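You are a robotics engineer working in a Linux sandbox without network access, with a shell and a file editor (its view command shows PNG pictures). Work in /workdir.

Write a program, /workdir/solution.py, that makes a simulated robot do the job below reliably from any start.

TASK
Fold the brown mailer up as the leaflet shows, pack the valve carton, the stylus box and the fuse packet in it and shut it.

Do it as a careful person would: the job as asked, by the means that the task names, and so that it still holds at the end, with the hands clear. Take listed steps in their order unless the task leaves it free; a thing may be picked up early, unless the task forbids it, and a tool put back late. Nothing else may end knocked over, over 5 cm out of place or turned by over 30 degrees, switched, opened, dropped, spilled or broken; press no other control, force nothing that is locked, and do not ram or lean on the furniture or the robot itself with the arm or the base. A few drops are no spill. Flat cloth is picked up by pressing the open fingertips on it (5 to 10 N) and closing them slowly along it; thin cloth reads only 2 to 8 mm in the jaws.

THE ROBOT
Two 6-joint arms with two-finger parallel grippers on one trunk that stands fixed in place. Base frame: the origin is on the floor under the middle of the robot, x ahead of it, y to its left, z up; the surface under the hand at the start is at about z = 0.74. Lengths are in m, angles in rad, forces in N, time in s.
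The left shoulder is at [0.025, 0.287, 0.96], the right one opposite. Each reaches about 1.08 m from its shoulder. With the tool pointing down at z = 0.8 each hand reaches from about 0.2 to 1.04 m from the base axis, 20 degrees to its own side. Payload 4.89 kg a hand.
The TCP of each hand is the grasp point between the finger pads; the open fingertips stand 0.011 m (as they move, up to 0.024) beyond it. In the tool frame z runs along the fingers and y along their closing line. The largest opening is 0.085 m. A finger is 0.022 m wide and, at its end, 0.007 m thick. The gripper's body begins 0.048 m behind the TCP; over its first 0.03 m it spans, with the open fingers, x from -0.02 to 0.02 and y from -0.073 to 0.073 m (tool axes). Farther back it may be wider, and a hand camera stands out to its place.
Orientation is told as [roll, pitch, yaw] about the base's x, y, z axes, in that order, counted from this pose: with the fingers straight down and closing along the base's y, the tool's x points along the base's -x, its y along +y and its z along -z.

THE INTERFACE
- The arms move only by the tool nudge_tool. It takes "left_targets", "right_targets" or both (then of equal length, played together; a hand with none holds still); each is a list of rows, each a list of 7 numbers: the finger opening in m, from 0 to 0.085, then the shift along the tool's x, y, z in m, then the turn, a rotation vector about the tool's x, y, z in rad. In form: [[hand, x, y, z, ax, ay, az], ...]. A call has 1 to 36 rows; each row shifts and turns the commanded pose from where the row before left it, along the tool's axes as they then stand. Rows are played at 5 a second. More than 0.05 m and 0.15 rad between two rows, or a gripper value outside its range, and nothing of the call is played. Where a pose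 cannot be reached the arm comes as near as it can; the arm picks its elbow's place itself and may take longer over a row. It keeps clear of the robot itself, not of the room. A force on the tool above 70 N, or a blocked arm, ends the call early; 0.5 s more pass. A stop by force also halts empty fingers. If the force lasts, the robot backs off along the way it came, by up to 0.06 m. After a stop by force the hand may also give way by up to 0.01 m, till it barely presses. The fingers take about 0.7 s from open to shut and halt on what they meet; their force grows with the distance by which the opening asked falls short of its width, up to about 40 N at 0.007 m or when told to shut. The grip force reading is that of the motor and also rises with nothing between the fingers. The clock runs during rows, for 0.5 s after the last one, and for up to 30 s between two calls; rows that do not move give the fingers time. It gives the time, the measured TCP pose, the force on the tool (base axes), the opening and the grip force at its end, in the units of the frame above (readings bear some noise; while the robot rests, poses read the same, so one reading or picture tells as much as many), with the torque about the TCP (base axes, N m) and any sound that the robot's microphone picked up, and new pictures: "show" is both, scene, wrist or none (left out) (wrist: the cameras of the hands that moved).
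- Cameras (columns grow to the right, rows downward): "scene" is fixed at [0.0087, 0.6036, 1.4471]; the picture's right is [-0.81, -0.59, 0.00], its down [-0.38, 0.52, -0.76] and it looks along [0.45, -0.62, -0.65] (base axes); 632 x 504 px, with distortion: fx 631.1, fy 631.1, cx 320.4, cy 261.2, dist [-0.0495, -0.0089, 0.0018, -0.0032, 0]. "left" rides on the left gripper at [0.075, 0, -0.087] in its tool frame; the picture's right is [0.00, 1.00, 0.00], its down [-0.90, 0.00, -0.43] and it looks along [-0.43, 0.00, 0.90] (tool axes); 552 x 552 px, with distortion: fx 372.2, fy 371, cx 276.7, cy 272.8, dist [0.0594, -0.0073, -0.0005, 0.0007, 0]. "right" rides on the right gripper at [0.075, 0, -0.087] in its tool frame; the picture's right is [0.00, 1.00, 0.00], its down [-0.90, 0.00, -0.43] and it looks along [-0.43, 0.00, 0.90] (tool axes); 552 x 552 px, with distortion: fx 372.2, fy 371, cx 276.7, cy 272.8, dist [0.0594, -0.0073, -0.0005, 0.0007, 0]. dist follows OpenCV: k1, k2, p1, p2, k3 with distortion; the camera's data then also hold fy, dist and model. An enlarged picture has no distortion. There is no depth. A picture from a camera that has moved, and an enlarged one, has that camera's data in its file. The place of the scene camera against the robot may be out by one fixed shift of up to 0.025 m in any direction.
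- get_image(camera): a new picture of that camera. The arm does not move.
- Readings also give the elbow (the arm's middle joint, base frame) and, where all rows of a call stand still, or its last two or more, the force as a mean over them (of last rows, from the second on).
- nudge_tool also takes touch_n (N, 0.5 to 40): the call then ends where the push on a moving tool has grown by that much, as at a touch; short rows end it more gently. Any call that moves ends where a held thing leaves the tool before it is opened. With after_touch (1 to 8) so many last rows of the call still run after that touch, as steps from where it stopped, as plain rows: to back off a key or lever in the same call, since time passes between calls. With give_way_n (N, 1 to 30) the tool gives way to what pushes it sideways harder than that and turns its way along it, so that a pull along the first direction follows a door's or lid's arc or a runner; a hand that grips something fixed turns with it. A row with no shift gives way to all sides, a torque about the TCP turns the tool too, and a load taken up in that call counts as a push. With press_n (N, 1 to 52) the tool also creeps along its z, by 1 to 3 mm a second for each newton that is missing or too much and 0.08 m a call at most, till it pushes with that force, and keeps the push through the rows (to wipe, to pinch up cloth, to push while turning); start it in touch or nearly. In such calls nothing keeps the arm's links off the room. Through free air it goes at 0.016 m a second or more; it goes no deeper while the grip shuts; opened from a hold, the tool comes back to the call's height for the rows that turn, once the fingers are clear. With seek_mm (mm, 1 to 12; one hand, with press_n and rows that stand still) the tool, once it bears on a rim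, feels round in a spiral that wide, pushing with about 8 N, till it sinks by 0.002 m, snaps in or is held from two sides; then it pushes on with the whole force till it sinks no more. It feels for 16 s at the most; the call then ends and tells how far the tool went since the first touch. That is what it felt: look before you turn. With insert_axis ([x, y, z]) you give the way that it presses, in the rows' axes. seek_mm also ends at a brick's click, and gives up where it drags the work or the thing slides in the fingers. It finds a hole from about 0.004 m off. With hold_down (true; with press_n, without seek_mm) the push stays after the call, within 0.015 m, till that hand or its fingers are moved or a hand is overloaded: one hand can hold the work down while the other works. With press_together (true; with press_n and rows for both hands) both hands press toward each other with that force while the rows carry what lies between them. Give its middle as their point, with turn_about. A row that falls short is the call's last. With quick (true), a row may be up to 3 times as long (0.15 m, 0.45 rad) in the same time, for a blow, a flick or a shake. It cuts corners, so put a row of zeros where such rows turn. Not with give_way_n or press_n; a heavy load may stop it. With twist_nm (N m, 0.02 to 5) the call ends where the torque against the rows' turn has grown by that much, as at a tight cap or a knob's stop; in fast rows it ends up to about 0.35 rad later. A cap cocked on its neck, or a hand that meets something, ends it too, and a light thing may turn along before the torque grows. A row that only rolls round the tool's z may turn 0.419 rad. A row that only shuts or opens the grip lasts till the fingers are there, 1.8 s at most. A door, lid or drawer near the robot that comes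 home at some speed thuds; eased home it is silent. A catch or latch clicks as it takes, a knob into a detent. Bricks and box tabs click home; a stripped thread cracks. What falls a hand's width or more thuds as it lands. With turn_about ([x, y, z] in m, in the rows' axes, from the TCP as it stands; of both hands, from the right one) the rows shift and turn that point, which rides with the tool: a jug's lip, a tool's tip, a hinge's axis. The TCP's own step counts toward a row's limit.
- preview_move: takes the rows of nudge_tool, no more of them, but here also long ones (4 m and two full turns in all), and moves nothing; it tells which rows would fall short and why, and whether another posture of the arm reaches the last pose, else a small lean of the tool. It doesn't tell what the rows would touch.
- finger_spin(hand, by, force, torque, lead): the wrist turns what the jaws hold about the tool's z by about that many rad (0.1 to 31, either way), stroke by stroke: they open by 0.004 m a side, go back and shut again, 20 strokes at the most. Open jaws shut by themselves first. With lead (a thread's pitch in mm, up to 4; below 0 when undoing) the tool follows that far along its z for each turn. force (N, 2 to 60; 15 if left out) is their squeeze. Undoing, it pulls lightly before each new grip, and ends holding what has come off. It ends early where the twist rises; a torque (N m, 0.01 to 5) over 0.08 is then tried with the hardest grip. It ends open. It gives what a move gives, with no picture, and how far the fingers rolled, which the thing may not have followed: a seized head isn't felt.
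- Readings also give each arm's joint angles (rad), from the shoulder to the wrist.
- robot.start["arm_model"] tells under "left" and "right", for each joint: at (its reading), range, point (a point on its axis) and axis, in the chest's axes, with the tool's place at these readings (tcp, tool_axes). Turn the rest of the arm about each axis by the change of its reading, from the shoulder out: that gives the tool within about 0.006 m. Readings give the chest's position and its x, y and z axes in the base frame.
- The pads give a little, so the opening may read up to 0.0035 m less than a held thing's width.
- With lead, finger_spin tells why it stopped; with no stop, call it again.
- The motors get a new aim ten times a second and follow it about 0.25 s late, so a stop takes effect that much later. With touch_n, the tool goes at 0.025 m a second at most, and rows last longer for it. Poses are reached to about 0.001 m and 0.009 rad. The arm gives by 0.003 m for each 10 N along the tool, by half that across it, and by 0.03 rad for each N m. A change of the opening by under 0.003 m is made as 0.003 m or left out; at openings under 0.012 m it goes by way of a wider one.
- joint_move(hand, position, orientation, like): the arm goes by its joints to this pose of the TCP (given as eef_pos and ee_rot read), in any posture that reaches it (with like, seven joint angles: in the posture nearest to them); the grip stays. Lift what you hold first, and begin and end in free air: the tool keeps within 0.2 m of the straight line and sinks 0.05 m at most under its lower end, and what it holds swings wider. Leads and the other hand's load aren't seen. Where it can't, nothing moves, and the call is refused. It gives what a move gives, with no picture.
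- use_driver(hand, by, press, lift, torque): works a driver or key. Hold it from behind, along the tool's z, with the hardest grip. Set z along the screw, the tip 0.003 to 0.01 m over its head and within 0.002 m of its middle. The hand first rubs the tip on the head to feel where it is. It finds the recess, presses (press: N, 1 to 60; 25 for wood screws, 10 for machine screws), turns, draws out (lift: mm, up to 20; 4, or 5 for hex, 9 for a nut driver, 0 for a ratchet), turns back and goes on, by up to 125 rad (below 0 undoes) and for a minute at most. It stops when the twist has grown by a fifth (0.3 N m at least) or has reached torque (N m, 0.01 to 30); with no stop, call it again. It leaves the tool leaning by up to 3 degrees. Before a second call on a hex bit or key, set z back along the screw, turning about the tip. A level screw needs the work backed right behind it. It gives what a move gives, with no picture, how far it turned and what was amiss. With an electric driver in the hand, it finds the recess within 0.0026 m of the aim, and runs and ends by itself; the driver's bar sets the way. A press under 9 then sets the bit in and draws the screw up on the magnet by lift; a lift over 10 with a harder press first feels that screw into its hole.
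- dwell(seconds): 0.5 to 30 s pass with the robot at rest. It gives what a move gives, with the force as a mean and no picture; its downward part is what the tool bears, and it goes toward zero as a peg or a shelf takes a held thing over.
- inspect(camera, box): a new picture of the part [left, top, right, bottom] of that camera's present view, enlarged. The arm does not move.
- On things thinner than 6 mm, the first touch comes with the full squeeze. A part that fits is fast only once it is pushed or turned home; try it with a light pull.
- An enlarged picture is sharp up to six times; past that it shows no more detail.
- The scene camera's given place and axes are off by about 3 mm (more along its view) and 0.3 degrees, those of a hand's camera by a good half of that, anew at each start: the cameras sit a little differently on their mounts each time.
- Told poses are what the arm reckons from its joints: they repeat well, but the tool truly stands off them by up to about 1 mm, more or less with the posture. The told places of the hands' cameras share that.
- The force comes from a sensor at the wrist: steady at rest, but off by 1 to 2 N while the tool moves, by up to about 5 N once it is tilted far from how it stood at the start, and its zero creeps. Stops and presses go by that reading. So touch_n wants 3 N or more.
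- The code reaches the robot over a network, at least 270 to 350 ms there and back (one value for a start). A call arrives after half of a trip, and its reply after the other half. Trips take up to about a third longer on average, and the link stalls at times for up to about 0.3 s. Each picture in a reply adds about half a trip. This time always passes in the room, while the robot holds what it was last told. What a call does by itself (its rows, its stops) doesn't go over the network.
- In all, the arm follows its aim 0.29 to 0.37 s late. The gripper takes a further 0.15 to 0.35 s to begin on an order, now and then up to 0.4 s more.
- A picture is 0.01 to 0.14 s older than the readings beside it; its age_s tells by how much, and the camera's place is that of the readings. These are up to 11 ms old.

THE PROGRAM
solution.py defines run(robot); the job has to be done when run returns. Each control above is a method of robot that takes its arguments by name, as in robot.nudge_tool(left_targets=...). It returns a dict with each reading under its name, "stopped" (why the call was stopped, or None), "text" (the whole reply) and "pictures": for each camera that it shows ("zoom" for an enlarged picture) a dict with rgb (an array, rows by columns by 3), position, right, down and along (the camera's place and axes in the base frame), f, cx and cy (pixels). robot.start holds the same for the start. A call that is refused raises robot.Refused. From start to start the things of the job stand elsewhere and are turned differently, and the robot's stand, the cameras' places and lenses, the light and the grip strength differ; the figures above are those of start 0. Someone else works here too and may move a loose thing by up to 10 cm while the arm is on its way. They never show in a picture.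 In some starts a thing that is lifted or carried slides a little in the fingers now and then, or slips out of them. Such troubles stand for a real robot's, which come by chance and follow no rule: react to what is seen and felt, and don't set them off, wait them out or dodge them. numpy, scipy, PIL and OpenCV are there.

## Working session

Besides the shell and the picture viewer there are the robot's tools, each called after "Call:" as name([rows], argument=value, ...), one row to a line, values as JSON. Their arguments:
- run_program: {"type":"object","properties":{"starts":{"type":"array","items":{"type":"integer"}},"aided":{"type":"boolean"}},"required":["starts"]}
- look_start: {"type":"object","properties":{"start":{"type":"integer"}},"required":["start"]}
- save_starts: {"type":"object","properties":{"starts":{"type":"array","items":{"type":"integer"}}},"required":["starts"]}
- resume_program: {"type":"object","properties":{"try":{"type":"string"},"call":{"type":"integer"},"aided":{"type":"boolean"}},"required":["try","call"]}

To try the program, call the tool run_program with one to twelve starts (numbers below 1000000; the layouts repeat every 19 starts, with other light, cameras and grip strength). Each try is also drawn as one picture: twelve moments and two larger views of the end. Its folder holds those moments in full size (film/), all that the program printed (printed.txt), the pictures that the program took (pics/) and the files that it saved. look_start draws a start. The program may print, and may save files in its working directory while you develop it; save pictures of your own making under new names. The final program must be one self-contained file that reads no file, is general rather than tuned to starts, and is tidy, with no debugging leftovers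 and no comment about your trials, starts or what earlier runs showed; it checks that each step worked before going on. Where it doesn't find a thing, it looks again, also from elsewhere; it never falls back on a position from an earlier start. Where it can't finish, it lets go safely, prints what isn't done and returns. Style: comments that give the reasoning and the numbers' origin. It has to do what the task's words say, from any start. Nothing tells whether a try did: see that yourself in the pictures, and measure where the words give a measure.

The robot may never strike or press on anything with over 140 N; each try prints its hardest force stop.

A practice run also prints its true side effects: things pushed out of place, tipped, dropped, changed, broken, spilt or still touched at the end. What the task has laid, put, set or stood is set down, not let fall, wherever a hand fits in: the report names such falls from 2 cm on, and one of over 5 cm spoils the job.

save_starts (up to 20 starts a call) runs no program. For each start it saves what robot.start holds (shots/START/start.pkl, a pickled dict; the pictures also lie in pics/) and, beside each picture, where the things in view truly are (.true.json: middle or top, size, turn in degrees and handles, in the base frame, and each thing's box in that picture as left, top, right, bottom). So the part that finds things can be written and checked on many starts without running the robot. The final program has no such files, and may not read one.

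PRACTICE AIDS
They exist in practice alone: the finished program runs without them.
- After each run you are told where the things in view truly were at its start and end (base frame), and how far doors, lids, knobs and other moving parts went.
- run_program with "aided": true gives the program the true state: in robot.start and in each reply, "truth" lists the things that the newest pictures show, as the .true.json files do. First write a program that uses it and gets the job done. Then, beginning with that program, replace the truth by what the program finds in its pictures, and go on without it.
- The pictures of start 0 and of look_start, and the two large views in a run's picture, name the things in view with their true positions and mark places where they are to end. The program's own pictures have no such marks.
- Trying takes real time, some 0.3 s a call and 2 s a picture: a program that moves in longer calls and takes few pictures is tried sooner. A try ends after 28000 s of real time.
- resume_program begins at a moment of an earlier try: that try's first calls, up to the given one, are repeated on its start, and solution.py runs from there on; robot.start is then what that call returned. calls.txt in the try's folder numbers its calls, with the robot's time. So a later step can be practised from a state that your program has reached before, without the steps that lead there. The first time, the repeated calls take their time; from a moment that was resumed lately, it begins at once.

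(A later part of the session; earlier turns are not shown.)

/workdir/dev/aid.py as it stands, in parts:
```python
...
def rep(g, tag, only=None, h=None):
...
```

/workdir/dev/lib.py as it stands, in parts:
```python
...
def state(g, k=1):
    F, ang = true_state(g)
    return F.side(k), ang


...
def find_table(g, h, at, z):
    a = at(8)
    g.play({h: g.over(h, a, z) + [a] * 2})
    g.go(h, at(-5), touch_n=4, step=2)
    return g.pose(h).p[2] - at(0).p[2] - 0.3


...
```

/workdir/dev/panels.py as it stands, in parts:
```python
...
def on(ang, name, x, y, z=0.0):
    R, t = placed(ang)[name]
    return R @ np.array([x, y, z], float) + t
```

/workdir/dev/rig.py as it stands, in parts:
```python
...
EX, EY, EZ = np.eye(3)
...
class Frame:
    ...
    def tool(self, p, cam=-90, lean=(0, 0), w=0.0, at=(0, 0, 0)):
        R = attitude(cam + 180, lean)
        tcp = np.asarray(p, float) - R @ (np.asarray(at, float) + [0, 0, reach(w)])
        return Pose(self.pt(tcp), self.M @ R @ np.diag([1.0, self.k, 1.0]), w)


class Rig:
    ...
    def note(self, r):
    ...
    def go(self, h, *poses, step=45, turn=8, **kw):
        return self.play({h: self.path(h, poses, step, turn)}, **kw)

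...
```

Call:
resume_program(try="025_start2", call=46, aided=true)

```text
start 2: the program ran to its end; ended at 189 s after 26 calls; force stops 1, the hardest at 72 N; side effects: spares box is still touched; picture: runs/028_start2/film.png
truly, at the start (base frame, m): brown mailer middle [0.479, -0.013, 0.741], turned -82.0 degrees; valve carton middle [0.555, 0.313, 0.752], turned 87.0 degrees; brown mailer inside top [0.483, -0.012, 0.743], turned -82.0 degrees; stylus box middle [0.491, -0.282, 0.749], turned 95.0 degrees; fuse packet middle [0.405, -0.304, 0.748], turned -67.0 degrees; brown mailer right inner wall middle [0.506, -0.192, 0.741], turned to -0.0 degrees (shut 90.0, open 0.0); brown mailer right wall top middle [0.502, -0.161, 0.741], turned to -0.0 degrees (shut 90.0, open 0.0); brown mailer right back ear middle [0.573, -0.107, 0.741], turned to 0.0 degrees (shut 90.0, open 0.0); brown mailer right lid wing middle [0.652, -0.086, 0.741], turned to 0.0 degrees (shut 90.0, open 0.0); brown mailer right outer wall middle [0.497, -0.129, 0.741], turned to -0.0 degrees (shut 90.0, open 0.0); brown mailer left inner wall middle [0.453, 0.167, 0.741], turned to -0.0 degrees (shut 90.0, open 0.0); brown mailer left wall top middle [0.457, 0.136, 0.741], turned to -0.0 degrees (shut 90.0, open 0.0); brown mailer left back ear middle [0.542, 0.105, 0.741], turned to 0.0 degrees (shut 90.0, open 0.0); brown mailer left outer wall middle [0.462, 0.104, 0.741], turned to -0.0 degrees (shut 90.0, open 0.0); brown mailer left lid wing middle [0.623, 0.108, 0.741], turned to 0.0 degrees (shut 90.0, open 0.0); brown mailer left front ear middle [0.385, 0.082, 0.741], turned to -0.0 degrees (shut 90.0, open 0.0)
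truly, at the end (base frame, m): brown mailer middle [0.5, -0.004, 0.741], turned -84.0 degrees; valve carton middle [0.555, 0.313, 0.752], turned 87.0 degrees; brown mailer inside top [0.504, -0.004, 0.743], turned -84.0 degrees; stylus box middle [0.511, -0.271, 0.749], turned 95.0 degrees; fuse packet middle [0.405, -0.304, 0.748], turned -67.0 degrees; brown mailer left outer wall middle [0.489, 0.113, 0.742], turned to 0.2 degrees (shut 90.0, open 0.0); brown mailer left back ear middle [0.556, 0.109, 0.765], turned to -1.1 degrees (shut 90.0, open 0.0); brown mailer back wall middle [0.567, 0.003, 0.766], turned to 58.0 degrees (shut 90.0, open 0.0); brown mailer left front ear middle [0.425, 0.096, 0.766], turned to -0.8 degrees (shut 90.0, open 0.0); brown mailer left wall top middle [0.485, 0.145, 0.742], turned to -0.7 degrees (shut 90.0, open 0.0); brown mailer front wall middle [0.436, -0.01, 0.767], turned to 61.9 degrees (shut 90.0, open 0.0); brown mailer right front ear middle [0.464, -0.095, 0.776], turned to 84.1 degrees (shut 90.0, open 0.0); brown mailer right back ear middle [0.556, -0.086, 0.777], turned to 83.8 degrees (shut 90.0, open 0.0); brown mailer right lid wing middle [0.617, -0.091, 0.834], turned to 1.2 degrees (shut 90.0, open 0.0); brown mailer left inner wall middle [0.482, 0.176, 0.742], turned to 0.6 degrees (shut 90.0, open 0.0); brown mailer left lid wing middle [0.598, 0.104, 0.834], turned to -0.0 degrees (shut 90.0, open 0.0)
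truly, parts that move: brown mailer right inner wall turns from 90 (shut) to 0 (open) degrees: -0 at the start, -0 to 0.9 on the way, 0.8 at the end; brown mailer right wall top turns from 90 (shut) to 0 (open) degrees: -0 at the start, -0.1 to 0.6 on the way, 0.6 at the end; brown mailer right back ear turns from 90 (shut) to 0 (open) degrees: 0 at the start, 0 to 83.9 on the way, 83.8 at the end; brown mailer right lid wing turns from 90 (shut) to 0 (open) degrees: 0 at the start, 0 to 1.3 on the way, 1.2 at the end; brown mailer right outer wall turns from 90 (shut) to 0 (open) degrees: -0 at the start, -0 to 0.5 on the way, 0.3 at the end; brown mailer left inner wall turns from 90 (shut) to 0 (open) degrees: -0 at the start, -0 to 0.6 on the way, 0.6 at the end; brown mailer left wall top turns from 90 (shut) to 0 (open) degrees: -0 at the start, -0.7 to -0 on the way, -0.7 at the end; brown mailer left back ear turns from 90 (shut) to 0 (open) degrees: 0 at the start, -1.2 to 0 on the way, -1.1 at the end
[2] start: Rbe=84 b=58 f=62
[5] pre -0.3: Rfe=84 b=58 f=62 F[ 0 -4  3]
[6] S60: Rfe=84 b=58 f=62 F[0 0 0]
[7] rest: Rfe=84 b=58 f=62
STOP stopped in row 7 (right hand): the force on the tool passed its limit at 72 N (the readings are from after the stop); the commanded pose is now the measured one
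(resume)
[10] [168  60  15  56] w55: Rin=1 Rout=0 Rtop=1 b=58 f=62 | d 0.3,0.6,-0.2 F[ 0  0 -1]
[11] [138  85  15  56] w55: Rbe=84 Rfe=84 Rin=1 Rout=0 Rtop=1 b=58 f=62 F[-1  0 -1]
[12] [100 100  15  56] w55: Rbe=84 Rfe=84 Rout=0 Rtop=1 b=58 f=62 F[ 0  0 -1]
[13] [ 75 100  15  56] w55: Rbe=84 Rfe=84 Rout=0 Rtop=1 b=58 f=62 F[-1  0 -1]
[14] [60 94 15 56] w55: Rbe=84 Rfe=84 Rout=0 Rtop=1 b=58 f=62 F[-1  0  0]
[15] [48 85 15 56] w55: Rbe=84 Rfe=84 Rout=0 Rtop=1 b=58 f=62 F[-1  0  0]
[16] [40 72 15 56] w55: Rbe=84 Rfe=84 Rout=0 Rtop=1 b=58 f=62 F[-1  0  0]
[17] [38 58 12 54] w55: Rbe=84 Rfe=84 Rout=0 Rtop=1 b=58 f=62 F[-1  0  0]
[18] [40 44  6 52] w52: Rbe=84 Rfe=84 Rout=0 Rtop=1 b=58 f=62 F[-1  0  0]
[19] [42 28  0 50] w49: Rbe=84 Rfe=84 Rout=0 Rtop=1 b=58 f=62 F[0 0 0]
[20] [52 25  0 39] w39: Rbe=84 Rfe=84 Rin=1 Rout=0 Rtop=1 b=58 f=62 F[0 0 0]
[21] [62 25  0 28] w28: Rbe=84 Rfe=84 Rin=1 Rout=0 Rtop=1 b=58 f=62 F[0 0 0]
[22] [72 25  0 18] w18: Rbe=84 Rfe=84 Rin=1 Rout=0 Rtop=1 b=58 f=62 F[-1  0  0]
[23] [80 25  0  9] w8: Rbe=84 Rfe=84 Rin=1 Rout=0 Rtop=1 b=58 f=62 F[-1  0  0]
[24] [85 25  0  0] w0: Rbe=84 Rfe=84 Rin=1 Rout=0 Rtop=1 b=58 f=62 F[-1  0  0]
[25] [85 18  0  0] w0: Rbe=84 Rfe=84 Rin=1 Rout=0 Rtop=1 b=58 f=62 F[0 0 0]
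[26] rest: Rbe=84 Rfe=84 b=58 f=62
```

```bash
cd /workdir; ls; ls dev; cat dev/rig.py
```

```text
__pycache__
dev
geo.py
pics
runs
shots
solution.py
start0
aid.py
base.py
box.py
cam.py
coll.py
e1.py
e2.py
e3.py
e4.py
e5.py
f1.py
f2.py
f3.py
g1.py
g2.py
g3.py
g4.py
h1.py
h2.py
h3.py
i1.py
i2.py
i3.py
i4.py
lay.py
lib.py
mk.sh
model.py
o1.py
p1.py
panels.py
rig.py
t1.py
tile.py
import re
import numpy as np
import cv2
from scipy.spatial.transform import Rotation as Rot

EX, EY, EZ = np.eye(3)
R0 = np.diag([-1.0, 1.0, -1.0])
HANDS = ('left', 'right')
TABLE = 740.0
T = 2.7


def rot(axis, deg):
    a = np.asarray(axis, float)
    return Rot.from_rotvec(a / np.linalg.norm(a) * np.radians(deg)).as_matrix()


def cs(deg):
    return np.cos(np.radians(deg)), np.sin(np.radians(deg))


def reach(w):
    y = 37 - (85 - w) / 2
    return 11 + np.sqrt(57.5 ** 2 - y * y) - 44


def attitude(twist, lean):
    return Rot.from_rotvec([-lean[1], lean[0], 0], degrees=True).as_matrix() @ rot(EZ, twist) @ R0


def twist_lean(R):
    up = -R[:, 2]
    lean = up[:2] * np.degrees(np.arctan2(np.hypot(*up[:2]), up[2])) / max(np.hypot(*up[:2]), 1e-9)
    spin = Rot.from_rotvec([lean[1], -lean[0], 0], degrees=True).as_matrix() @ R @ R0
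    return np.degrees(np.arctan2(spin[1, 0], spin[0, 0])), lean


class Pose:
    def __init__(self, p, R, w):
        self.p, self.R, self.w = np.asarray(p, float), R, w

    def moved(self, d=0, w=None):
        return Pose(self.p + d, self.R, self.w if w is None else w)

    @property
    def tips(self):
        return self.p + self.R[:, 2] * reach(self.w)


class Frame:
    def __init__(self, x, y, yaw, z=TABLE, k=1):
        self.o, self.yaw, self.k = np.array([x, y, z], float), yaw, k
        self.M = rot(EZ, yaw) @ np.diag([k, 1.0, 1.0])
        self.near, self.far = ('right', 'left')[::k]
        self.name = self.near

    def side(self, k):
        return Frame(*self.o[:2], self.yaw, self.o[2], k)

    def pt(self, p):
        return self.o + np.asarray(p, float) @ self.M.T

    def inv(self, P):
        return (np.asarray(P) - self.o) @ self.M

    def tool(self, p, cam=-90, lean=(0, 0), w=0.0, at=(0, 0, 0)):
        R = attitude(cam + 180, lean)
        tcp = np.asarray(p, float) - R @ (np.asarray(at, float) + [0, 0, reach(w)])
        return Pose(self.pt(tcp), self.M @ R @ np.diag([1.0, self.k, 1.0]), w)


class Rig:
    def __init__(self, robot):
        self.robot = robot
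        self.truth, self.seen = {}, {}
        self.note(robot.start)
        self.cmd = {h: self.pose(h) for h in HANDS}

    def note(self, r):
        if 'left_eef_pos' in r:
            self.last = r
        for t in r.get('truth') or []:
            self.truth[t['name']] = t
        self.seen = {t['name']: t for t in r.get('truth') or []}
        self.calls = getattr(self, 'calls', -1) + 1
        return r

    def width(self, h):
        return self.last[h + '_width'] * 1000

    def pose(self, h):
        R = Rot.from_euler('xyz', self.last[h + '_ee_rot']).as_matrix() @ R0
        return Pose(np.array(self.last[h + '_eef_pos']) * 1000, R, float(np.clip(self.width(h), 0, 85)))

    def force(self, h):
        return np.array(self.last.get(h + '_mean force', self.last[h + '_ft_force']))

    def resync(self, h):
        self.cmd[h] = self.pose(h).moved(w=self.cmd[h].w)

    def path(self, h, poses, step=45, turn=8):
        out, a = [], self.cmd[h]
        for b in poses:
            (ta, la), (tb, lb) = twist_lean(a.R), twist_lean(b.R)
            swing = np.hypot(tb - ta, np.linalg.norm(lb - la))
            n = int(max(1, np.ceil(np.linalg.norm(b.p - a.p) / step), np.ceil(swing / turn)))
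            for u in np.arange(1, n + 1) / n:
                out.append(Pose(a.p + (b.p - a.p) * u, attitude(ta + (tb - ta) * u, la + (lb - la) * u), b.w))
            a = b
        return out

    def rows(self, a, path):
        rows = []
        for b in path:
            turn = Rot.from_matrix(a.R.T @ b.R).as_rotvec()
            rows.append([float(v) for v in (b.w / 1000, *(a.R.T @ (b.p - a.p) / 1000), *turn)])
            a = b
        return rows

    def play(self, paths, show=None, carrying=False, **kw):
        n = max(len(p) for p in paths.values())
        paths = {h: p + [p[-1]] * (n - len(p)) for h, p in paths.items()}
        i = 0
        while i < n:
            args = {h + '_targets': self.rows(self.cmd[h], p[i:i + 36]) for h, p in paths.items()}
            if show and i + 36 >= n:
                args['show'] = show
            r = self.note(self.robot.nudge_tool(**args, **kw))
            for h, p in paths.items():
                self.cmd[h] = p[i:i + 36][-1]
                if r['stopped'] or 'press_n' in kw or h + ' hand out of reach' in r['text']:
                    if 'out of reach' in r['text']: print('REACH', self.calls, h, re.findall(r'\(row.*', r['text'])[:1])
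                    self.resync(h)
            if not r['stopped']:
                i += 36
            elif 'left the tool' in r['stopped'] and not carrying:
                print('(resume)')
                done = i + int(re.search(r'row (\d+)', r['stopped'])[1]) - 1
                paths = {h: self.path(h, p[done:done + 1]) + p[done + 1:] for h, p in paths.items()}
                return self.play(paths, show, **kw)
            else:
                if 'touch_n' not in kw:
                    print('STOP', r['stopped'])
                break
        for h in paths:
            e = np.linalg.norm(self.pose(h).p - self.cmd[h].p)
            if e > 9:
                print('SHORT', h, round(e), self.calls, [l for l in r['text'].split('\n') if 'row' in l][:2])
        return r

    def go(self, h, *poses, step=45, turn=8, **kw):
        return self.play({h: self.path(h, poses, step, turn)}, **kw)

    def over(self, h, pose, z):
        """Path up to tip height z, across, and down to the pose."""
        a = self.cmd[h]
        return self.path(h, [a.moved(EZ * max(0, TABLE + z - a.tips[2])), pose.moved(EZ * max(0, TABLE + z - pose.tips[2])), pose])

    def press(self, h, n, axis, path=None, rows=5, **kw):
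        a = self.cmd[h]
        return self.play({h: path or [a] * rows}, press_n=n, insert_axis=[float(v) for v in a.R.T @ axis], **kw)
```

```bash
cd /workdir; cat dev/panels.py; cat dev/aid.py; cat dev/lib.py; cat dev/i2.py; cat dev/i4.py; cat dev/mk.sh
```

```text
def mirror(poly):
    return [(-x, y) for x, y in poly]


def both(half):
    return half + mirror(half)[::-1]


EAR = [(85, 55), (127.3, 55), (131.3, 59.3), (131.3, 92.3), (106, 106), (85, 107.5)]
PANELS = {  # name: parent, point on the crease, axis, outline
    'floor': (None, None, None, both([(88.2, -51.5), (88.2, 51.5)])),
    'front wall': ('floor', (0, -51.5), -EX, both([(0, -101), (6.5, -103.5), (9, -109.7), (85, -109.7), (85, -51.5)])),
    'back wall': ('floor', (0, 51.5), EX, both([(85, 51.5), (85, 109.7)])),
    'lid': ('back wall', (0, 109.7), EX, both([(77, 109.7), (77, 209.2)])),
    'tuck flap': ('lid', (0, 209.2), EX, both([(73, 209.2), (73, 240), (71.3, 248.4), (66.5, 255.5), (59.4, 260.3), (51, 262)])),
}
for side, k in (('left', -1), ('right', 1)):
    def sided(poly, k=k):
        return [(k * x, y) for x, y in poly]
    PANELS.update({
        side + ' front ear': ('front wall', (85 * k, 0), -k * EY, sided([(x, -y) for x, y in EAR])),
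        side + ' back ear': ('back wall', (85 * k, 0), -k * EY, sided(EAR)),
        side + ' outer wall': ('floor', (88.2 * k, 0), -k * EY, sided([(88.2, -53.5), (146.4, -53.5), (146.4, 53.5), (88.2, 53.5)])),
        side + ' wall top': (side + ' outer wall', (146.4 * k, 0), -k * EY, sided([(146.4, -49.8), (153.2, -49.5), (153.2, 49.5), (146.4, 49.8)])),
        side + ' inner wall': (side + ' wall top', (153.2 * k, 0), -k * EY, sided([(153.2, -49.5), (209, -46.4), (209, 46.4), (153.2, 49.5)])),
        side + ' lid wing': ('lid', (77 * k, 0), -k * EY, sided([(77, 112), (85, 112.7), (93, 116), (101, 121.5), (110, 131), (118, 141), (126, 153.5), (126, 185), (77, 203.3)])),
    })


def placed(ang):
    """Each panel's turn and shift (mm, mailer frame) from the flat blank's mid plane."""
    out = {'floor': (np.eye(3), np.array([0, 0, T / 2]))}
    for n, (par, piv, ax, _) in PANELS.items():
        if par:
            Rp, tp = out[par]
            R = rot(ax, ang.get(n, 0.0))
            p = np.array([*piv, 0.0])
            out[n] = (Rp @ R, tp + Rp @ (p - R @ p))
    return out


def on(ang, name, x, y, z=0.0):
    R, t = placed(ang)[name]
    return R @ np.array([x, y, z], float) + t



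SH = {'left': 'L', 'right': 'R', 'front': 'f', 'back': 'b', 'outer': 'out', 'inner': 'in', 'wall': '', 'top': 'top', 'ear': 'e', 'lid': 'lid', 'wing': 'w', 'tuck': 'tuck', 'flap': ''}
PIV = {'front wall': (0, -51.5), 'back wall': (0, 51.5), 'lid': (0, 109.7), 'tuck flap': (0, 209.2)}
for side, k in (('left', -1), ('right', 1)):
    PIV.update({side + ' front ear': (85 * k, -81.3), side + ' back ear': (85 * k, 81.3), side + ' outer wall': (88.2 * k, 0), side + ' wall top': (146.4 * k, 0),
                side + ' inner wall': (153.2 * k, 0), side + ' lid wing': (77 * k, 157.8)})


def true_state(g):
    ang = {n[13:]: t['now'] for n, t in g.truth.items() if 'now' in t}
    m = g.seen.get('brown mailer') or g.truth['brown mailer']
    A, B = [np.zeros(2)], [np.array(m['centre'][:2]) * 1000]
    for n, t in g.seen.items():
        if 'now' in t:
            par = PANELS[n[13:]][0]
            chain = True
            while par != 'floor':
                chain &= 'brown mailer ' + par in g.seen
                par = PANELS[par][0]
            if chain:
                A.append(on(ang, n[13:], *PIV[n[13:]])[:2]); B.append(np.array(t['pivot'][:2]) * 1000)
    A, B = np.array(A), np.array(B)
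    a, b = A - A.mean(0), B - B.mean(0)
    yaw = np.degrees(np.arctan2((a[:, 0] * b[:, 1] - a[:, 1] * b[:, 0]).sum(), (a * b).sum())) if len(A) > 3 else m['yaw']
    o = B.mean(0) - rot(EZ, yaw)[:2, :2] @ A.mean(0)
    return Frame(*o, yaw), ang


def rep(g, tag, only=None, h=None):
    out = {''.join(SH[w] for w in n.split()[2:]): t['now'] for n, t in g.seen.items() if 'now' in t}
    s = ' '.join(f'{k}={v:.0f}' for k, v in sorted(out.items()) if (only is None and abs(v) > 1.5) or (only and k in only.split()))
    F, _ = true_state(g)
    F0 = getattr(g, 'F0', F); g.F0 = F
    d = F0.inv(F.o)
    m = g.seen.get('brown mailer', {})
    if np.hypot(*d[:2]) > 0.7 or abs(F.yaw - F0.yaw) > 0.4: s += f' | d {d[0]:.1f},{d[1]:.1f},{F.yaw - F0.yaw:.1f}'
    if m.get('tilt', 0) > 1: s += f" tilt {m['tilt']}"
    if h: s += ' F' + str(np.round(g.force(h) @ F.M).astype(int))
    print(f'[{g.calls}] {tag}: {s}')

TIP = np.array([(x, y, 0.0) for x in (-11, 11) for y in (-7, 7)] + [(x, y, -6.0) for x in (-8, 8) for y in (-12, 12)])


def state(g, k=1):
    F, ang = true_state(g)
    return F.side(k), ang


def let_go(g, h):
    g.resync(h)
    a = g.cmd[h]
    w = a.w + 10 * (a.w > 0)
    g.play({h: [a.moved(w=w), a.moved(EZ * 10, w=w), a.moved(EZ * 20, w=w), a.moved(EZ * 25, w=w), a.moved(EZ * 25, w=w)]})
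    g.resync(h)


def hold(g, h, pose_at, z=150):
    g.play({h: g.over(h, pose_at(14), z) + [pose_at(10), pose_at(7), pose_at(4)]})
    g.press(h, 35, -EZ, rows=6, hold_down=True)


def against(S, P, n, cam, lean):
    """Shut fingertips bearing on the plane through P with outward normal n."""
    V = TIP @ attitude(cam + 180, lean).T
    return S.tool(P - (V[:4 if abs(attitude(cam + 180, lean)[:, 0] @ n) > 0.95 else 8] @ n).min() * n, cam, lean)


def find_table(g, h, at, z):
    a = at(8)
    g.play({h: g.over(h, a, z) + [a] * 2})
    g.go(h, at(-5), touch_n=4, step=2)
    return g.pose(h).p[2] - at(0).p[2] - 0.3


def drag(g, h, F, to, grab=(0, 0), z=120):
    at = lambda F, z: F.tool([*grab, z], -90, (0, 0), 70)
    g.play({h: g.over(h, at(F, 12), z) + [at(F, 8), at(F, 4)]})
    g.press(h, 20, -EZ, rows=4)
    dz = g.cmd[h].p[2] - at(F, 0).p[2]
    g.press(h, 20, -EZ, path=g.path(h, [at(to, dz)], 12, 4))
    let_go(g, h)


def prise(g, S, h, edge, n, cam, to, z=150, preload=5.0, hinge=None):
    """edge(deg): the edge's underside at this angle. n: outward normal."""
    n = np.array(n, float)
    def at(t, out, dz, pre=0):
        E = edge(t)
        c, s = cs(t)
        return against(S, E + n * out + EZ * dz - pre * (n * c + EZ * s), n, cam, (0, 0))
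    dz = find_table(g, h, lambda z: at(0, 7, z), z)
    p = at(0, 0, dz, preload)
    g.go(h, at(0, 6, dz), p, p, step=4)
    f0 = g.force(h) @ S.M @ n
    g.play({h: [at(t, 0, dz, preload + t / 30) for t in np.linspace(0, to, 9)[1:]]})
    f1 = g.force(h) @ S.M
    rep(g, f'prise dz {dz:.1f} F {f0:.1f} {np.round(f1, 1)}')
    g.go(h, at(to, 10, dz + 10), at(to, 40, dz + 5), step=10)
    rep(g, 'rest')


def back_wall(g):
    S, ang = state(g); h = S.near
    hold(g, S.far, lambda z: S.tool([10, 0, z], 180, (-25, 0), 50, at=(11, 0, 0)))
    def side(t, out, dz=0):
        E = on({'back wall': t, 'lid': min(10, t * 0.7)}, 'lid', 73, 222, -T / 2)
        return S.tool(E + EX * out + EZ * dz, -90, (np.interp(t, [0, 12, 50], [3.5, 12, 25]), 0), 50, at=(0, -25, 0))
    dz = find_table(g, h, lambda z: side(0, 7, z), 150)
    p = side(0, -4.5, dz)
    g.go(h, side(0, 6, dz), p, p, step=4); rep(g, f'pre {dz:.1f}', h=h)
    g.go(h, *[side(u, -4.5 - min(u, 25) * 0.08, dz) for u in (2, 5, 9, 14, 20, 27, 34, 41, 48, 55, 62, 70)]); rep(g, 'S70', h=h)
    g.go(h, side(60, -5), side(50, -4), side(42, -3), side(36, 0), side(32, 10), side(32, 70), step=20); rep(g, 'rest')
    S, ang = state(g)
    let_go(g, S.far)
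    hold(g, S.far, lambda z: S.tool([-172, 0, z], 180, (-15, 0), 50, at=(11, 0, 0)), 45)
    def push(t, lid=8, out=0):
        lam = np.interp(t, [40, 80, 120], [25, 5, 0])
        E = on({'back wall': t, 'lid': lid}, 'lid', 96, 200, -T / 2)
        c, s = cs(max(t + lid, 90 - lam))
        return S.tool(E - 20 * np.array([0, c, s]) + EY * out, 0, (0, lam), 50, at=(0, -25, 0))
    t = ang['back wall'] - 4
    g.go(h, push(t, 0, 20).moved(S.M @ [50, 0, 20]), push(t, 0, 20), push(t, 0, 0))
    g.go(h, *[push(u) for u in np.arange(t, 139, 7)[1:]], push(139), push(139), show='both'); rep(g, 'peak', h=h)
    g.go(h, *[push(u) for u in np.arange(132, 55, -8)], push(58).moved(S.M @ [70, 0, 0]), show='both'); rep(g, 'rest')


def front_wall(g):
    S, ang = state(g); h = S.near
    hold(g, S.far, lambda z: S.tool([-55, 15, z], -90, (-35, -5), at=(0, 7, 0)), 45)
    edge = lambda t: on({'front wall': t}, 'front wall', -22, -109.7, -T / 2)
    g.go(h, S.tool([170, -100, 150], -90))
    prise(g, S, h, edge, -EY, -90, 55, 80)
    S, ang = state(g)
    def push(t, out=0):
        lean = (15, -np.interp(t, [30, 80, 120], [15, 8, 5]))
        R, p = placed({'front wall': t})['front wall']
        if t < 90 + lean[1]:
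            up = -attitude(90, lean)[:, 2]
            P, n = on({'front wall': t}, 'front wall', -22, -109.7, -T / 2) - up * np.interp(t, [15, 30], [8, 14]), attitude(90, lean)[:, 0]
        else:
            P, n = on({'front wall': t}, 'front wall', -22, -95.7, -T / 2), -R[:, 2]
        return against(S, P - EY * out, n, -90, lean)
    t = ang['front wall']
    g.go(h, push(t, 20).moved(EZ * 30), push(t, 20), push(t, 0))
    last = t
    for to in (45, 70, 100, 142):
        g.go(h, *[push(u) for u in np.linspace(last, to, 7)[1:]], push(to)); rep(g, f'F{to}', h=h); last = to
    g.go(h, *[push(u) for u in np.arange(132, 55, -10)], push(60, 30), show='both'); rep(g, 'rest')


def ear(g, S, ang, end, peak=165):
    h = S.near
    name, wall = f'right {end} ear', f'{end} wall'
    ky = 1 if end == 'back' else -1
    knots = [0, 25, 50, 90, 110, 166]
    cam, lx, ly = {'back': ([0, -30, -60, -60, -90, -90], [38, 35, 30, 30, 20, 20], [15, 10, 0, -5, -12, -15]),
                   'front': ([-90, -75, -60, -60, -90, -90], [40, 35, 30, 30, 35, 30], [-15, -12, 0, 0, 0, 5])}[end]
    def at(phi):
        a = {wall: ang[wall], name: phi}
        R, _ = placed(a)[name]
        f = lambda v: np.interp(phi, knots, v)
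        return against(S, on(a, name, 85 + 34, ky * (51.5 + 15), -T / 2), -R[:, 2], f(cam), (f(lx), f(ly)))
    a = at(-15)
    g.play({h: g.over(h, a.moved(S.M @ [40, 0, 10]), 100) + [a.moved(S.M @ [20, 0, 3]), a]})
    last = -15
    for to in (50, 100, 140, peak):
        g.go(h, *[at(u) for u in np.linspace(last, to, 7)[1:]], at(to)); rep(g, f'{end}{to}', h=h); last = to
    g.go(h, *[at(u) for u in np.linspace(peak, 75, 9)[1:]], at(75).moved(S.M @ [35, 0, 0]), show='wrist'); rep(g, 'rest')


def side(g, k=1):
    S, ang = state(g, k); h = S.near
    def edge(t):
        return on({'right wall top': t / 2, 'right inner wall': t / 2}, 'right inner wall', 209, 26, -T / 2)
    prise(g, S, h, edge, EX, 0, 65, 100, 3.0)
    S, ang = state(g, k)
    sd = ('right', 'left')[k < 0]
    E = on({n.replace(sd, 'right'): v for n, v in ang.items() if sd in n}, 'right inner wall', 209, 0, -T / 2)
    def at(x, z, lean, w):
        return S.tool([x, 0, z], -90, (lean, 0), w, at=(0, w / 2, 0))
    g.go(h, at(E[0] + 30, 60, 0, 56), at(E[0] + 30, 5, 0, 56), at(E[0] + 14, 5, 0, 56), show='both')
    for wp in ((E[0] + 7, 14, 0, 56), (202, 36, 0, 56), (180, 62, 5, 56), (147, 83, 10, 56), (110, 96, 15, 56), (80, 102, 15, 56), (60, 92, 15, 56), (46, 76, 15, 56), (42, 60, 12, 52), (42, 44, 6, 50), (42, 28, 0, 50),
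               (52, 25, 0, 39), (62, 22, 0, 28), (72, 22, 0, 18), (80, 22, 0, 9), (85, 22, 0, 0)):
        p = at(*wp)
        g.go(h, p, p, step=8); rep(g, str(np.round(wp).astype(int)) + f' w{g.width(h):.0f}' + (' SOUND' + str(re.findall(r'sound.*', g.last['text'])) if 'sound' in g.last['text'] else ''), h=h)
    g.go(h, at(70, 22, 0, 30), at(70, 22, 0, 30), at(70, 22, 0, 30), at(70, 120, 0, 30), show='both'); rep(g, 'rest')


def crease_wall(g, S, ang, end, peaks):
    h = S.near
    ky = 1 if end == 'back' else -1
    name = end + ' wall'
    def at(t, out=0):
        R, _ = placed({name: t})[name]
        lean = (np.interp(t, [120, 160], [48, 35]), ky * np.interp(t, [50, 80, 110], [38, 18, 0]))
        return against(S, on({name: t}, name, 58, ky * 98, -T / 2 - out), -R[:, 2], -90, lean)
    t = ang[name]
    a = at(t, 10)
    g.play({h: g.over(h, a.moved(S.M @ [110, 0, 20]), 100) + g.path(h, []) })
    g.go(h, a, step=25)
    for to in peaks:
        g.go(h, *[at(u) for u in np.arange(t, to, 7)], at(to), at(to), at(to)); rep(g, f'{end}{to}', h=h); t = to
    g.go(h, *[at(u) for u in np.arange(t, 65, -8)], at(65).moved(S.M @ [110, 0, 20]), show='both'); rep(g, 'rest')


def sound(g):
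    return ''.join(' SOUND ' + l for l in g.last['text'].split('\n') if 'sound' in l.lower() or 'click' in l)


def side2(g, k=1):
    S, ang = state(g, k); h = S.near
    def lift(t, out, dz):
        b = min(7, t / 2)
        E = on({'right outer wall': t, 'right wall top': b, 'right inner wall': b}, 'right inner wall', 194, -47.2, -T / 2)
        return against(S, E - EY * out + EZ * dz, -EY, -90, (0, 0))
    dz = find_table(g, h, lambda z: lift(0, 7, z), 100)
    p = lift(0, -2.5, dz)
    g.go(h, lift(0, 6, dz), p, p, step=4); rep(g, f'pre {dz:.1f}', h=h)
    g.go(h, *[lift(u, -2.5 - min(u, 25) * 0.04, dz) for u in (2, 5, 9, 14, 20, 27, 34, 41, 48, 55, 60)]); rep(g, 'S60', h=h)
    g.go(h, lift(50, -3, 0), lift(42, -2, 0), lift(36, 0, 0), lift(32, 10, 0), lift(32, 30, 0), step=20); rep(g, 'rest')
    S, ang = state(g, k)
    sd = ('right', 'left')[k < 0]
    E = on({n.replace(sd, 'right'): v for n, v in ang.items() if sd in n}, 'right inner wall', 209, 0, -T / 2)
    def at(x, z, lean, w):
        return S.tool([x, 0, z], -90, (lean, 0), w, at=(0, w / 2, 0))
    g.go(h, at(E[0] + 35, 70, 0, 56).moved(S.M @ [0, -70, 0]), at(E[0] + 35, E[2] - 20, 10, 56), at(E[0] + 14, E[2] - 20, 10, 56), show='both')
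    for wp in ((168, 60, 15, 56), (138, 85, 15, 56), (100, 100, 15, 56), (75, 100, 15, 56), (60, 94, 15, 56), (48, 85, 15, 56), (40, 72, 15, 56), (38, 58, 12, 54), (40, 44, 6, 52), (42, 28, 0, 50),
               (52, 25, 0, 39), (62, 25, 0, 28), (72, 25, 0, 18), (80, 25, 0, 9), (85, 25, 0, 0), (85, 18, 0, 0)):
        p = at(*wp)
        g.go(h, p, p, step=8); rep(g, str(np.round(wp).astype(int)) + f' w{g.width(h):.0f}' + sound(g), 'Rout Rtop Rin Rbe Rfe b f', h=h)
    g.go(h, at(70, 18, 0, 30), at(70, 18, 0, 30), at(70, 18, 0, 30), at(70, 120, 0, 30), show='both'); rep(g, 'rest')

def run(robot):
    g = Rig(robot)
    F, _ = true_state(g)
    g.play({'left': g.path('left', [F.tool([-150, 50, 300], -90, (0, -20), 50)]), 'right': g.path('right', [F.tool([150, 50, 300], -90, (0, -20), 50)])}, show='both')
    rep(g, 'start')
    back_wall(g)
    let_go(g, 'left')
    F, _ = true_state(g)
    drag(g, 'left', F, Frame(500, 0, -90), (0, -10), 80); F, _ = true_state(g); print('dragged', np.round(F.o), round(F.yaw, 1))
    g.go('right', F.tool([200, 0, 200]), show='both')
    front_wall(g)
    for end in ('back', 'front'):
        S, ang = state(g)
        ear(g, S, ang, end)

def run(robot):
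    g = Rig(robot)
    g.cmd['left'].w = g.cmd['right'].w = 0
    g.note(robot.get_image(camera='right'))
    S, ang = state(g)
    g.go('right', S.tool([220, 0, 130], 0), show='wrist'); rep(g, 'start')
    side2(g)
#!/bin/bash
cd /workdir/dev; cat rig.py panels.py aid.py lib.py "$@" > ../solution.py; python -m py_compile ../solution.py
```

View /workdir/start0/pics/000_scene.png

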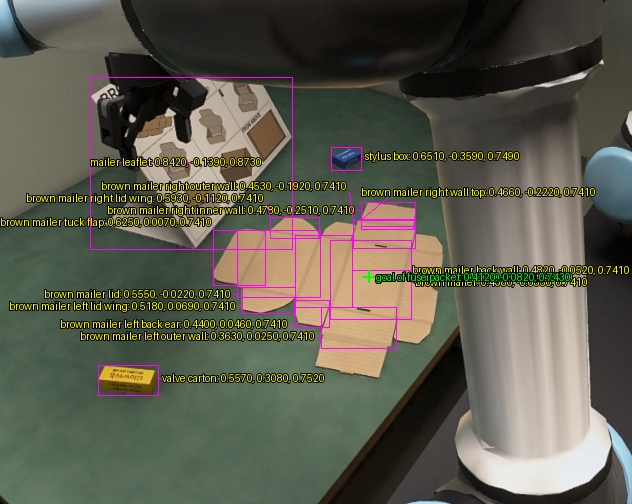

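```bash
cd /workdir; ls runs; ls runs/028_start2 runs/028_start2/pics; cat runs/028_start2/printed.txt; cat runs/027_start2/printed.txt; cat runs/026_start2/printed.txt
```

```text
002_start1
003_start10
004_start12
005_start12
006_start12
007_start12
008_start12
009_start12
010_start12
011_start12
012_start12
013_start12
014_start12
015_start12
016_start12
017_start12
018_start12
019_start12
020_start12
021_start12
022_start12
023_start12
024_start12
025_start2
026_start2
027_start2
028_start2
runs/028_start2:
calls.txt
film
film.png
pics
printed.txt
solution.py

runs/028_start2/pics:
068_right.json
068_right.png
069_right.json
069_right.png
070_right.json
070_right.png
078_right.json
078_right.png
078_scene.json
078_scene.png
099_right.json
099_right.png
099_scene.json
099_scene.png
[2] start: Rbe=84 b=58 f=62
[5] pre -0.3: Rfe=84 b=58 f=62 F[ 0 -4  3]
[6] S60: Rfe=84 b=58 f=62 F[0 0 0]
[7] rest: Rfe=84 b=58 f=62
STOP stopped in row 7 (right hand): the force on the tool passed its limit at 72 N (the readings are from after the stop); the commanded pose is now the measured one
(resume)
[10] [168  60  15  56] w55: Rin=1 Rout=0 Rtop=1 b=58 f=62 | d 0.3,0.6,-0.2 F[ 0  0 -1]
[11] [138  85  15  56] w55: Rbe=84 Rfe=84 Rin=1 Rout=0 Rtop=1 b=58 f=62 F[-1  0 -1]
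[12] [100 100  15  56] w55: Rbe=84 Rfe=84 Rout=0 Rtop=1 b=58 f=62 F[ 0  0 -1]
[13] [ 75 100  15  56] w55: Rbe=84 Rfe=84 Rout=0 Rtop=1 b=58 f=62 F[-1  0 -1]
[14] [60 94 15 56] w55: Rbe=84 Rfe=84 Rout=0 Rtop=1 b=58 f=62 F[-1  0  0]
[15] [48 85 15 56] w55: Rbe=84 Rfe=84 Rout=0 Rtop=1 b=58 f=62 F[-1  0  0]
[16] [40 72 15 56] w55: Rbe=84 Rfe=84 Rout=0 Rtop=1 b=58 f=62 F[-1  0  0]
[17] [38 58 12 54] w55: Rbe=84 Rfe=84 Rout=0 Rtop=1 b=58 f=62 F[-1  0  0]
[18] [40 44  6 52] w52: Rbe=84 Rfe=84 Rout=0 Rtop=1 b=58 f=62 F[-1  0  0]
[19] [42 28  0 50] w49: Rbe=84 Rfe=84 Rout=0 Rtop=1 b=58 f=62 F[0 0 0]
[20] [52 25  0 39] w39: Rbe=84 Rfe=84 Rin=1 Rout=0 Rtop=1 b=58 f=62 F[0 0 0]
[21] [62 25  0 28] w28: Rbe=84 Rfe=84 Rin=1 Rout=0 Rtop=1 b=58 f=62 F[0 0 0]
[22] [72 25  0 18] w18: Rbe=84 Rfe=84 Rin=1 Rout=0 Rtop=1 b=58 f=62 F[-1  0  0]
[23] [80 25  0  9] w8: Rbe=84 Rfe=84 Rin=1 Rout=0 Rtop=1 b=58 f=62 F[-1  0  0]
[24] [85 25  0  0] w0: Rbe=84 Rfe=84 Rin=1 Rout=0 Rtop=1 b=58 f=62 F[-1  0  0]
[25] [85 18  0  0] w0: Rbe=84 Rfe=84 Rin=1 Rout=0 Rtop=1 b=58 f=62 F[0 0 0]
[26] rest: Rbe=84 Rfe=84 b=58 f=62
[2] start: Rbe=84 Rfe=84 b=58 f=62
[6] prise dz -0.1 F 8.6 [ 5.3 -1.7  6.9]: Rbe=84 Rin=59 Rtop=8 b=58 f=62
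[7] rest: Rbe=84 Rin=27 b=58 f=62
[9] [211  14   0  56] w57: Rin=38 b=58 f=62 F[ 5 -1  3]
[10] [202  36   0  56] w56: Rin=43 Rout=6 Rtop=6 b=58 f=62 F[1 0 0]
[11] [180  62   5  56] w56: Rin=51 Rout=14 Rtop=10 b=58 f=62 F[ 0  0 -1]
[12] [147  83  10  56] w56: Rbe=84 Rfe=84 Rin=58 Rout=29 Rtop=12 b=58 f=62 F[ 1 -1 -1]
[13] [110  96  15  56] w56: Rbe=84 Rfe=84 Rin=60 Rout=49 Rtop=12 b=58 f=62 F[1 1 0]
[14] [ 80 102  15  56] w56: Rbe=84 Rfe=84 Rin=54 Rout=70 Rtop=9 b=58 f=62 F[0 0 0]
[15] [60 92 15 56] w56: Rbe=84 Rfe=84 Rin=60 Rout=79 Rtop=11 b=58 f=62 F[0 0 0]
[16] [46 76 15 56] w57: Rbe=87 Rfe=87 Rin=72 Rout=85 Rtop=12 b=58 f=62 F[-1  1  1]
[17] [42 60 12 52] w53: Rbe=88 Rfe=88 Rin=89 Rout=87 Rtop=12 b=58 f=62 F[0 0 1]
[18] [42 44  6 50] w50: Rbe=89 Rfe=89 Rin=106 Rout=89 Rtop=11 b=58 f=62 F[0 0 1]
[19] [42 28  0 50] w50: Rbe=94 Rfe=94 Rin=119 Rout=92 Rtop=11 b=58 f=62 F[1 0 3]
[20] [52 25  0 39] w39: Rbe=89 Rfe=89 Rin=127 Rout=90 Rtop=12 b=58 f=62 F[-3  1  1]
[21] [62 22  0 28] w30: Rbe=90 Rfe=90 Rin=125 Rout=90 Rtop=24 b=59 f=62 F[-4  0  4]
[22] [72 22  0 18] w23: Rbe=90 Rfe=90 Rin=124 Rout=90 Rtop=35 b=60 f=62 F[-8  0  1]
[23] [80 22  0  9] w19: Rbe=90 Rfe=90 Rin=123 Rout=90 Rtop=41 b=60 f=62 F[-11  -1   1]
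[24] [85 22  0  0] w18: Rbe=90 Rfe=90 Rin=122 Rout=90 Rtop=43 b=61 f=62 F[-11  -2   1]
[25] rest: Rbe=84 Rfe=84 Rin=72 Rtop=21 b=61 f=62
[2] start: b=68
[5] back120: b=119 F[-2  4 -1]
[6] back140: Lbe=-3 Rbe=-3 b=137 F[-2  5  1]
[7] back150: Lbe=-10 Rbe=-10 b=142 F[-3  8 10]
[8] back156: Lbe=-20 Rbe=-20 b=146 F[-3 10 12]
[9] back162: Lbe=-30 Rbe=-30 b=150 F[-3 12 18]
SHORT right 9 10 []
[10] back168: Lbe=-47 Rbe=-47 b=155 F[-3 11 23]
[11] rest: Lbe=-22 Rbe=-22
```

```bash
cd /workdir/dev; cat > j1.py <<'EOF'

def side_lift(g, k=1):
    S, ang = state(g, k); h = S.near
    def lift(t, out, dz=0):
        b = min(7, t / 2)
        E = on({'right outer wall': t, 'right wall top': b, 'right inner wall': b}, 'right inner wall', 196, -47.1, -T / 2)
        return S.tool(E - EY * out + EZ * dz, 0, (0, -np.interp(t, [0, 12, 50], [3.5, 12, 25])), 50, at=(0, 25, 0))
    dz = find_table(g, h, lambda z: lift(0, 7, z), 100)
    p = lift(0, -4.5, dz)
    g.go(h, lift(0, 6, dz), p, p, step=4); rep(g, f'pre {dz:.1f}', h=h)
    g.go(h, *[lift(u, -4.5 - min(u, 25) * 0.08, dz) for u in (2, 5, 9, 14, 20)]); rep(g, 'S20', h=h)
    g.go(h, *[lift(u, -4.5 - min(u, 25) * 0.08, dz) for u in (27, 34, 41, 48, 55)]); rep(g, 'S55', h=h)
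    g.go(h, lift(45, -5), lift(37, -3), lift(30, 0), lift(26, 10), lift(26, 30), lift(26, 60), step=20, show='wrist'); rep(g, 'rest')


def run(robot):
    g = Rig(robot)
    g.cmd['left'].w = g.cmd['right'].w = 0
    g.note(robot.get_image(camera='right'))
    S, ang = state(g)
    g.go('right', S.tool([220, 0, 130], 0), show='wrist'); rep(g, 'start')
    side_lift(g)
EOF
./mk.sh j1.py
```

```text
(no output)
```

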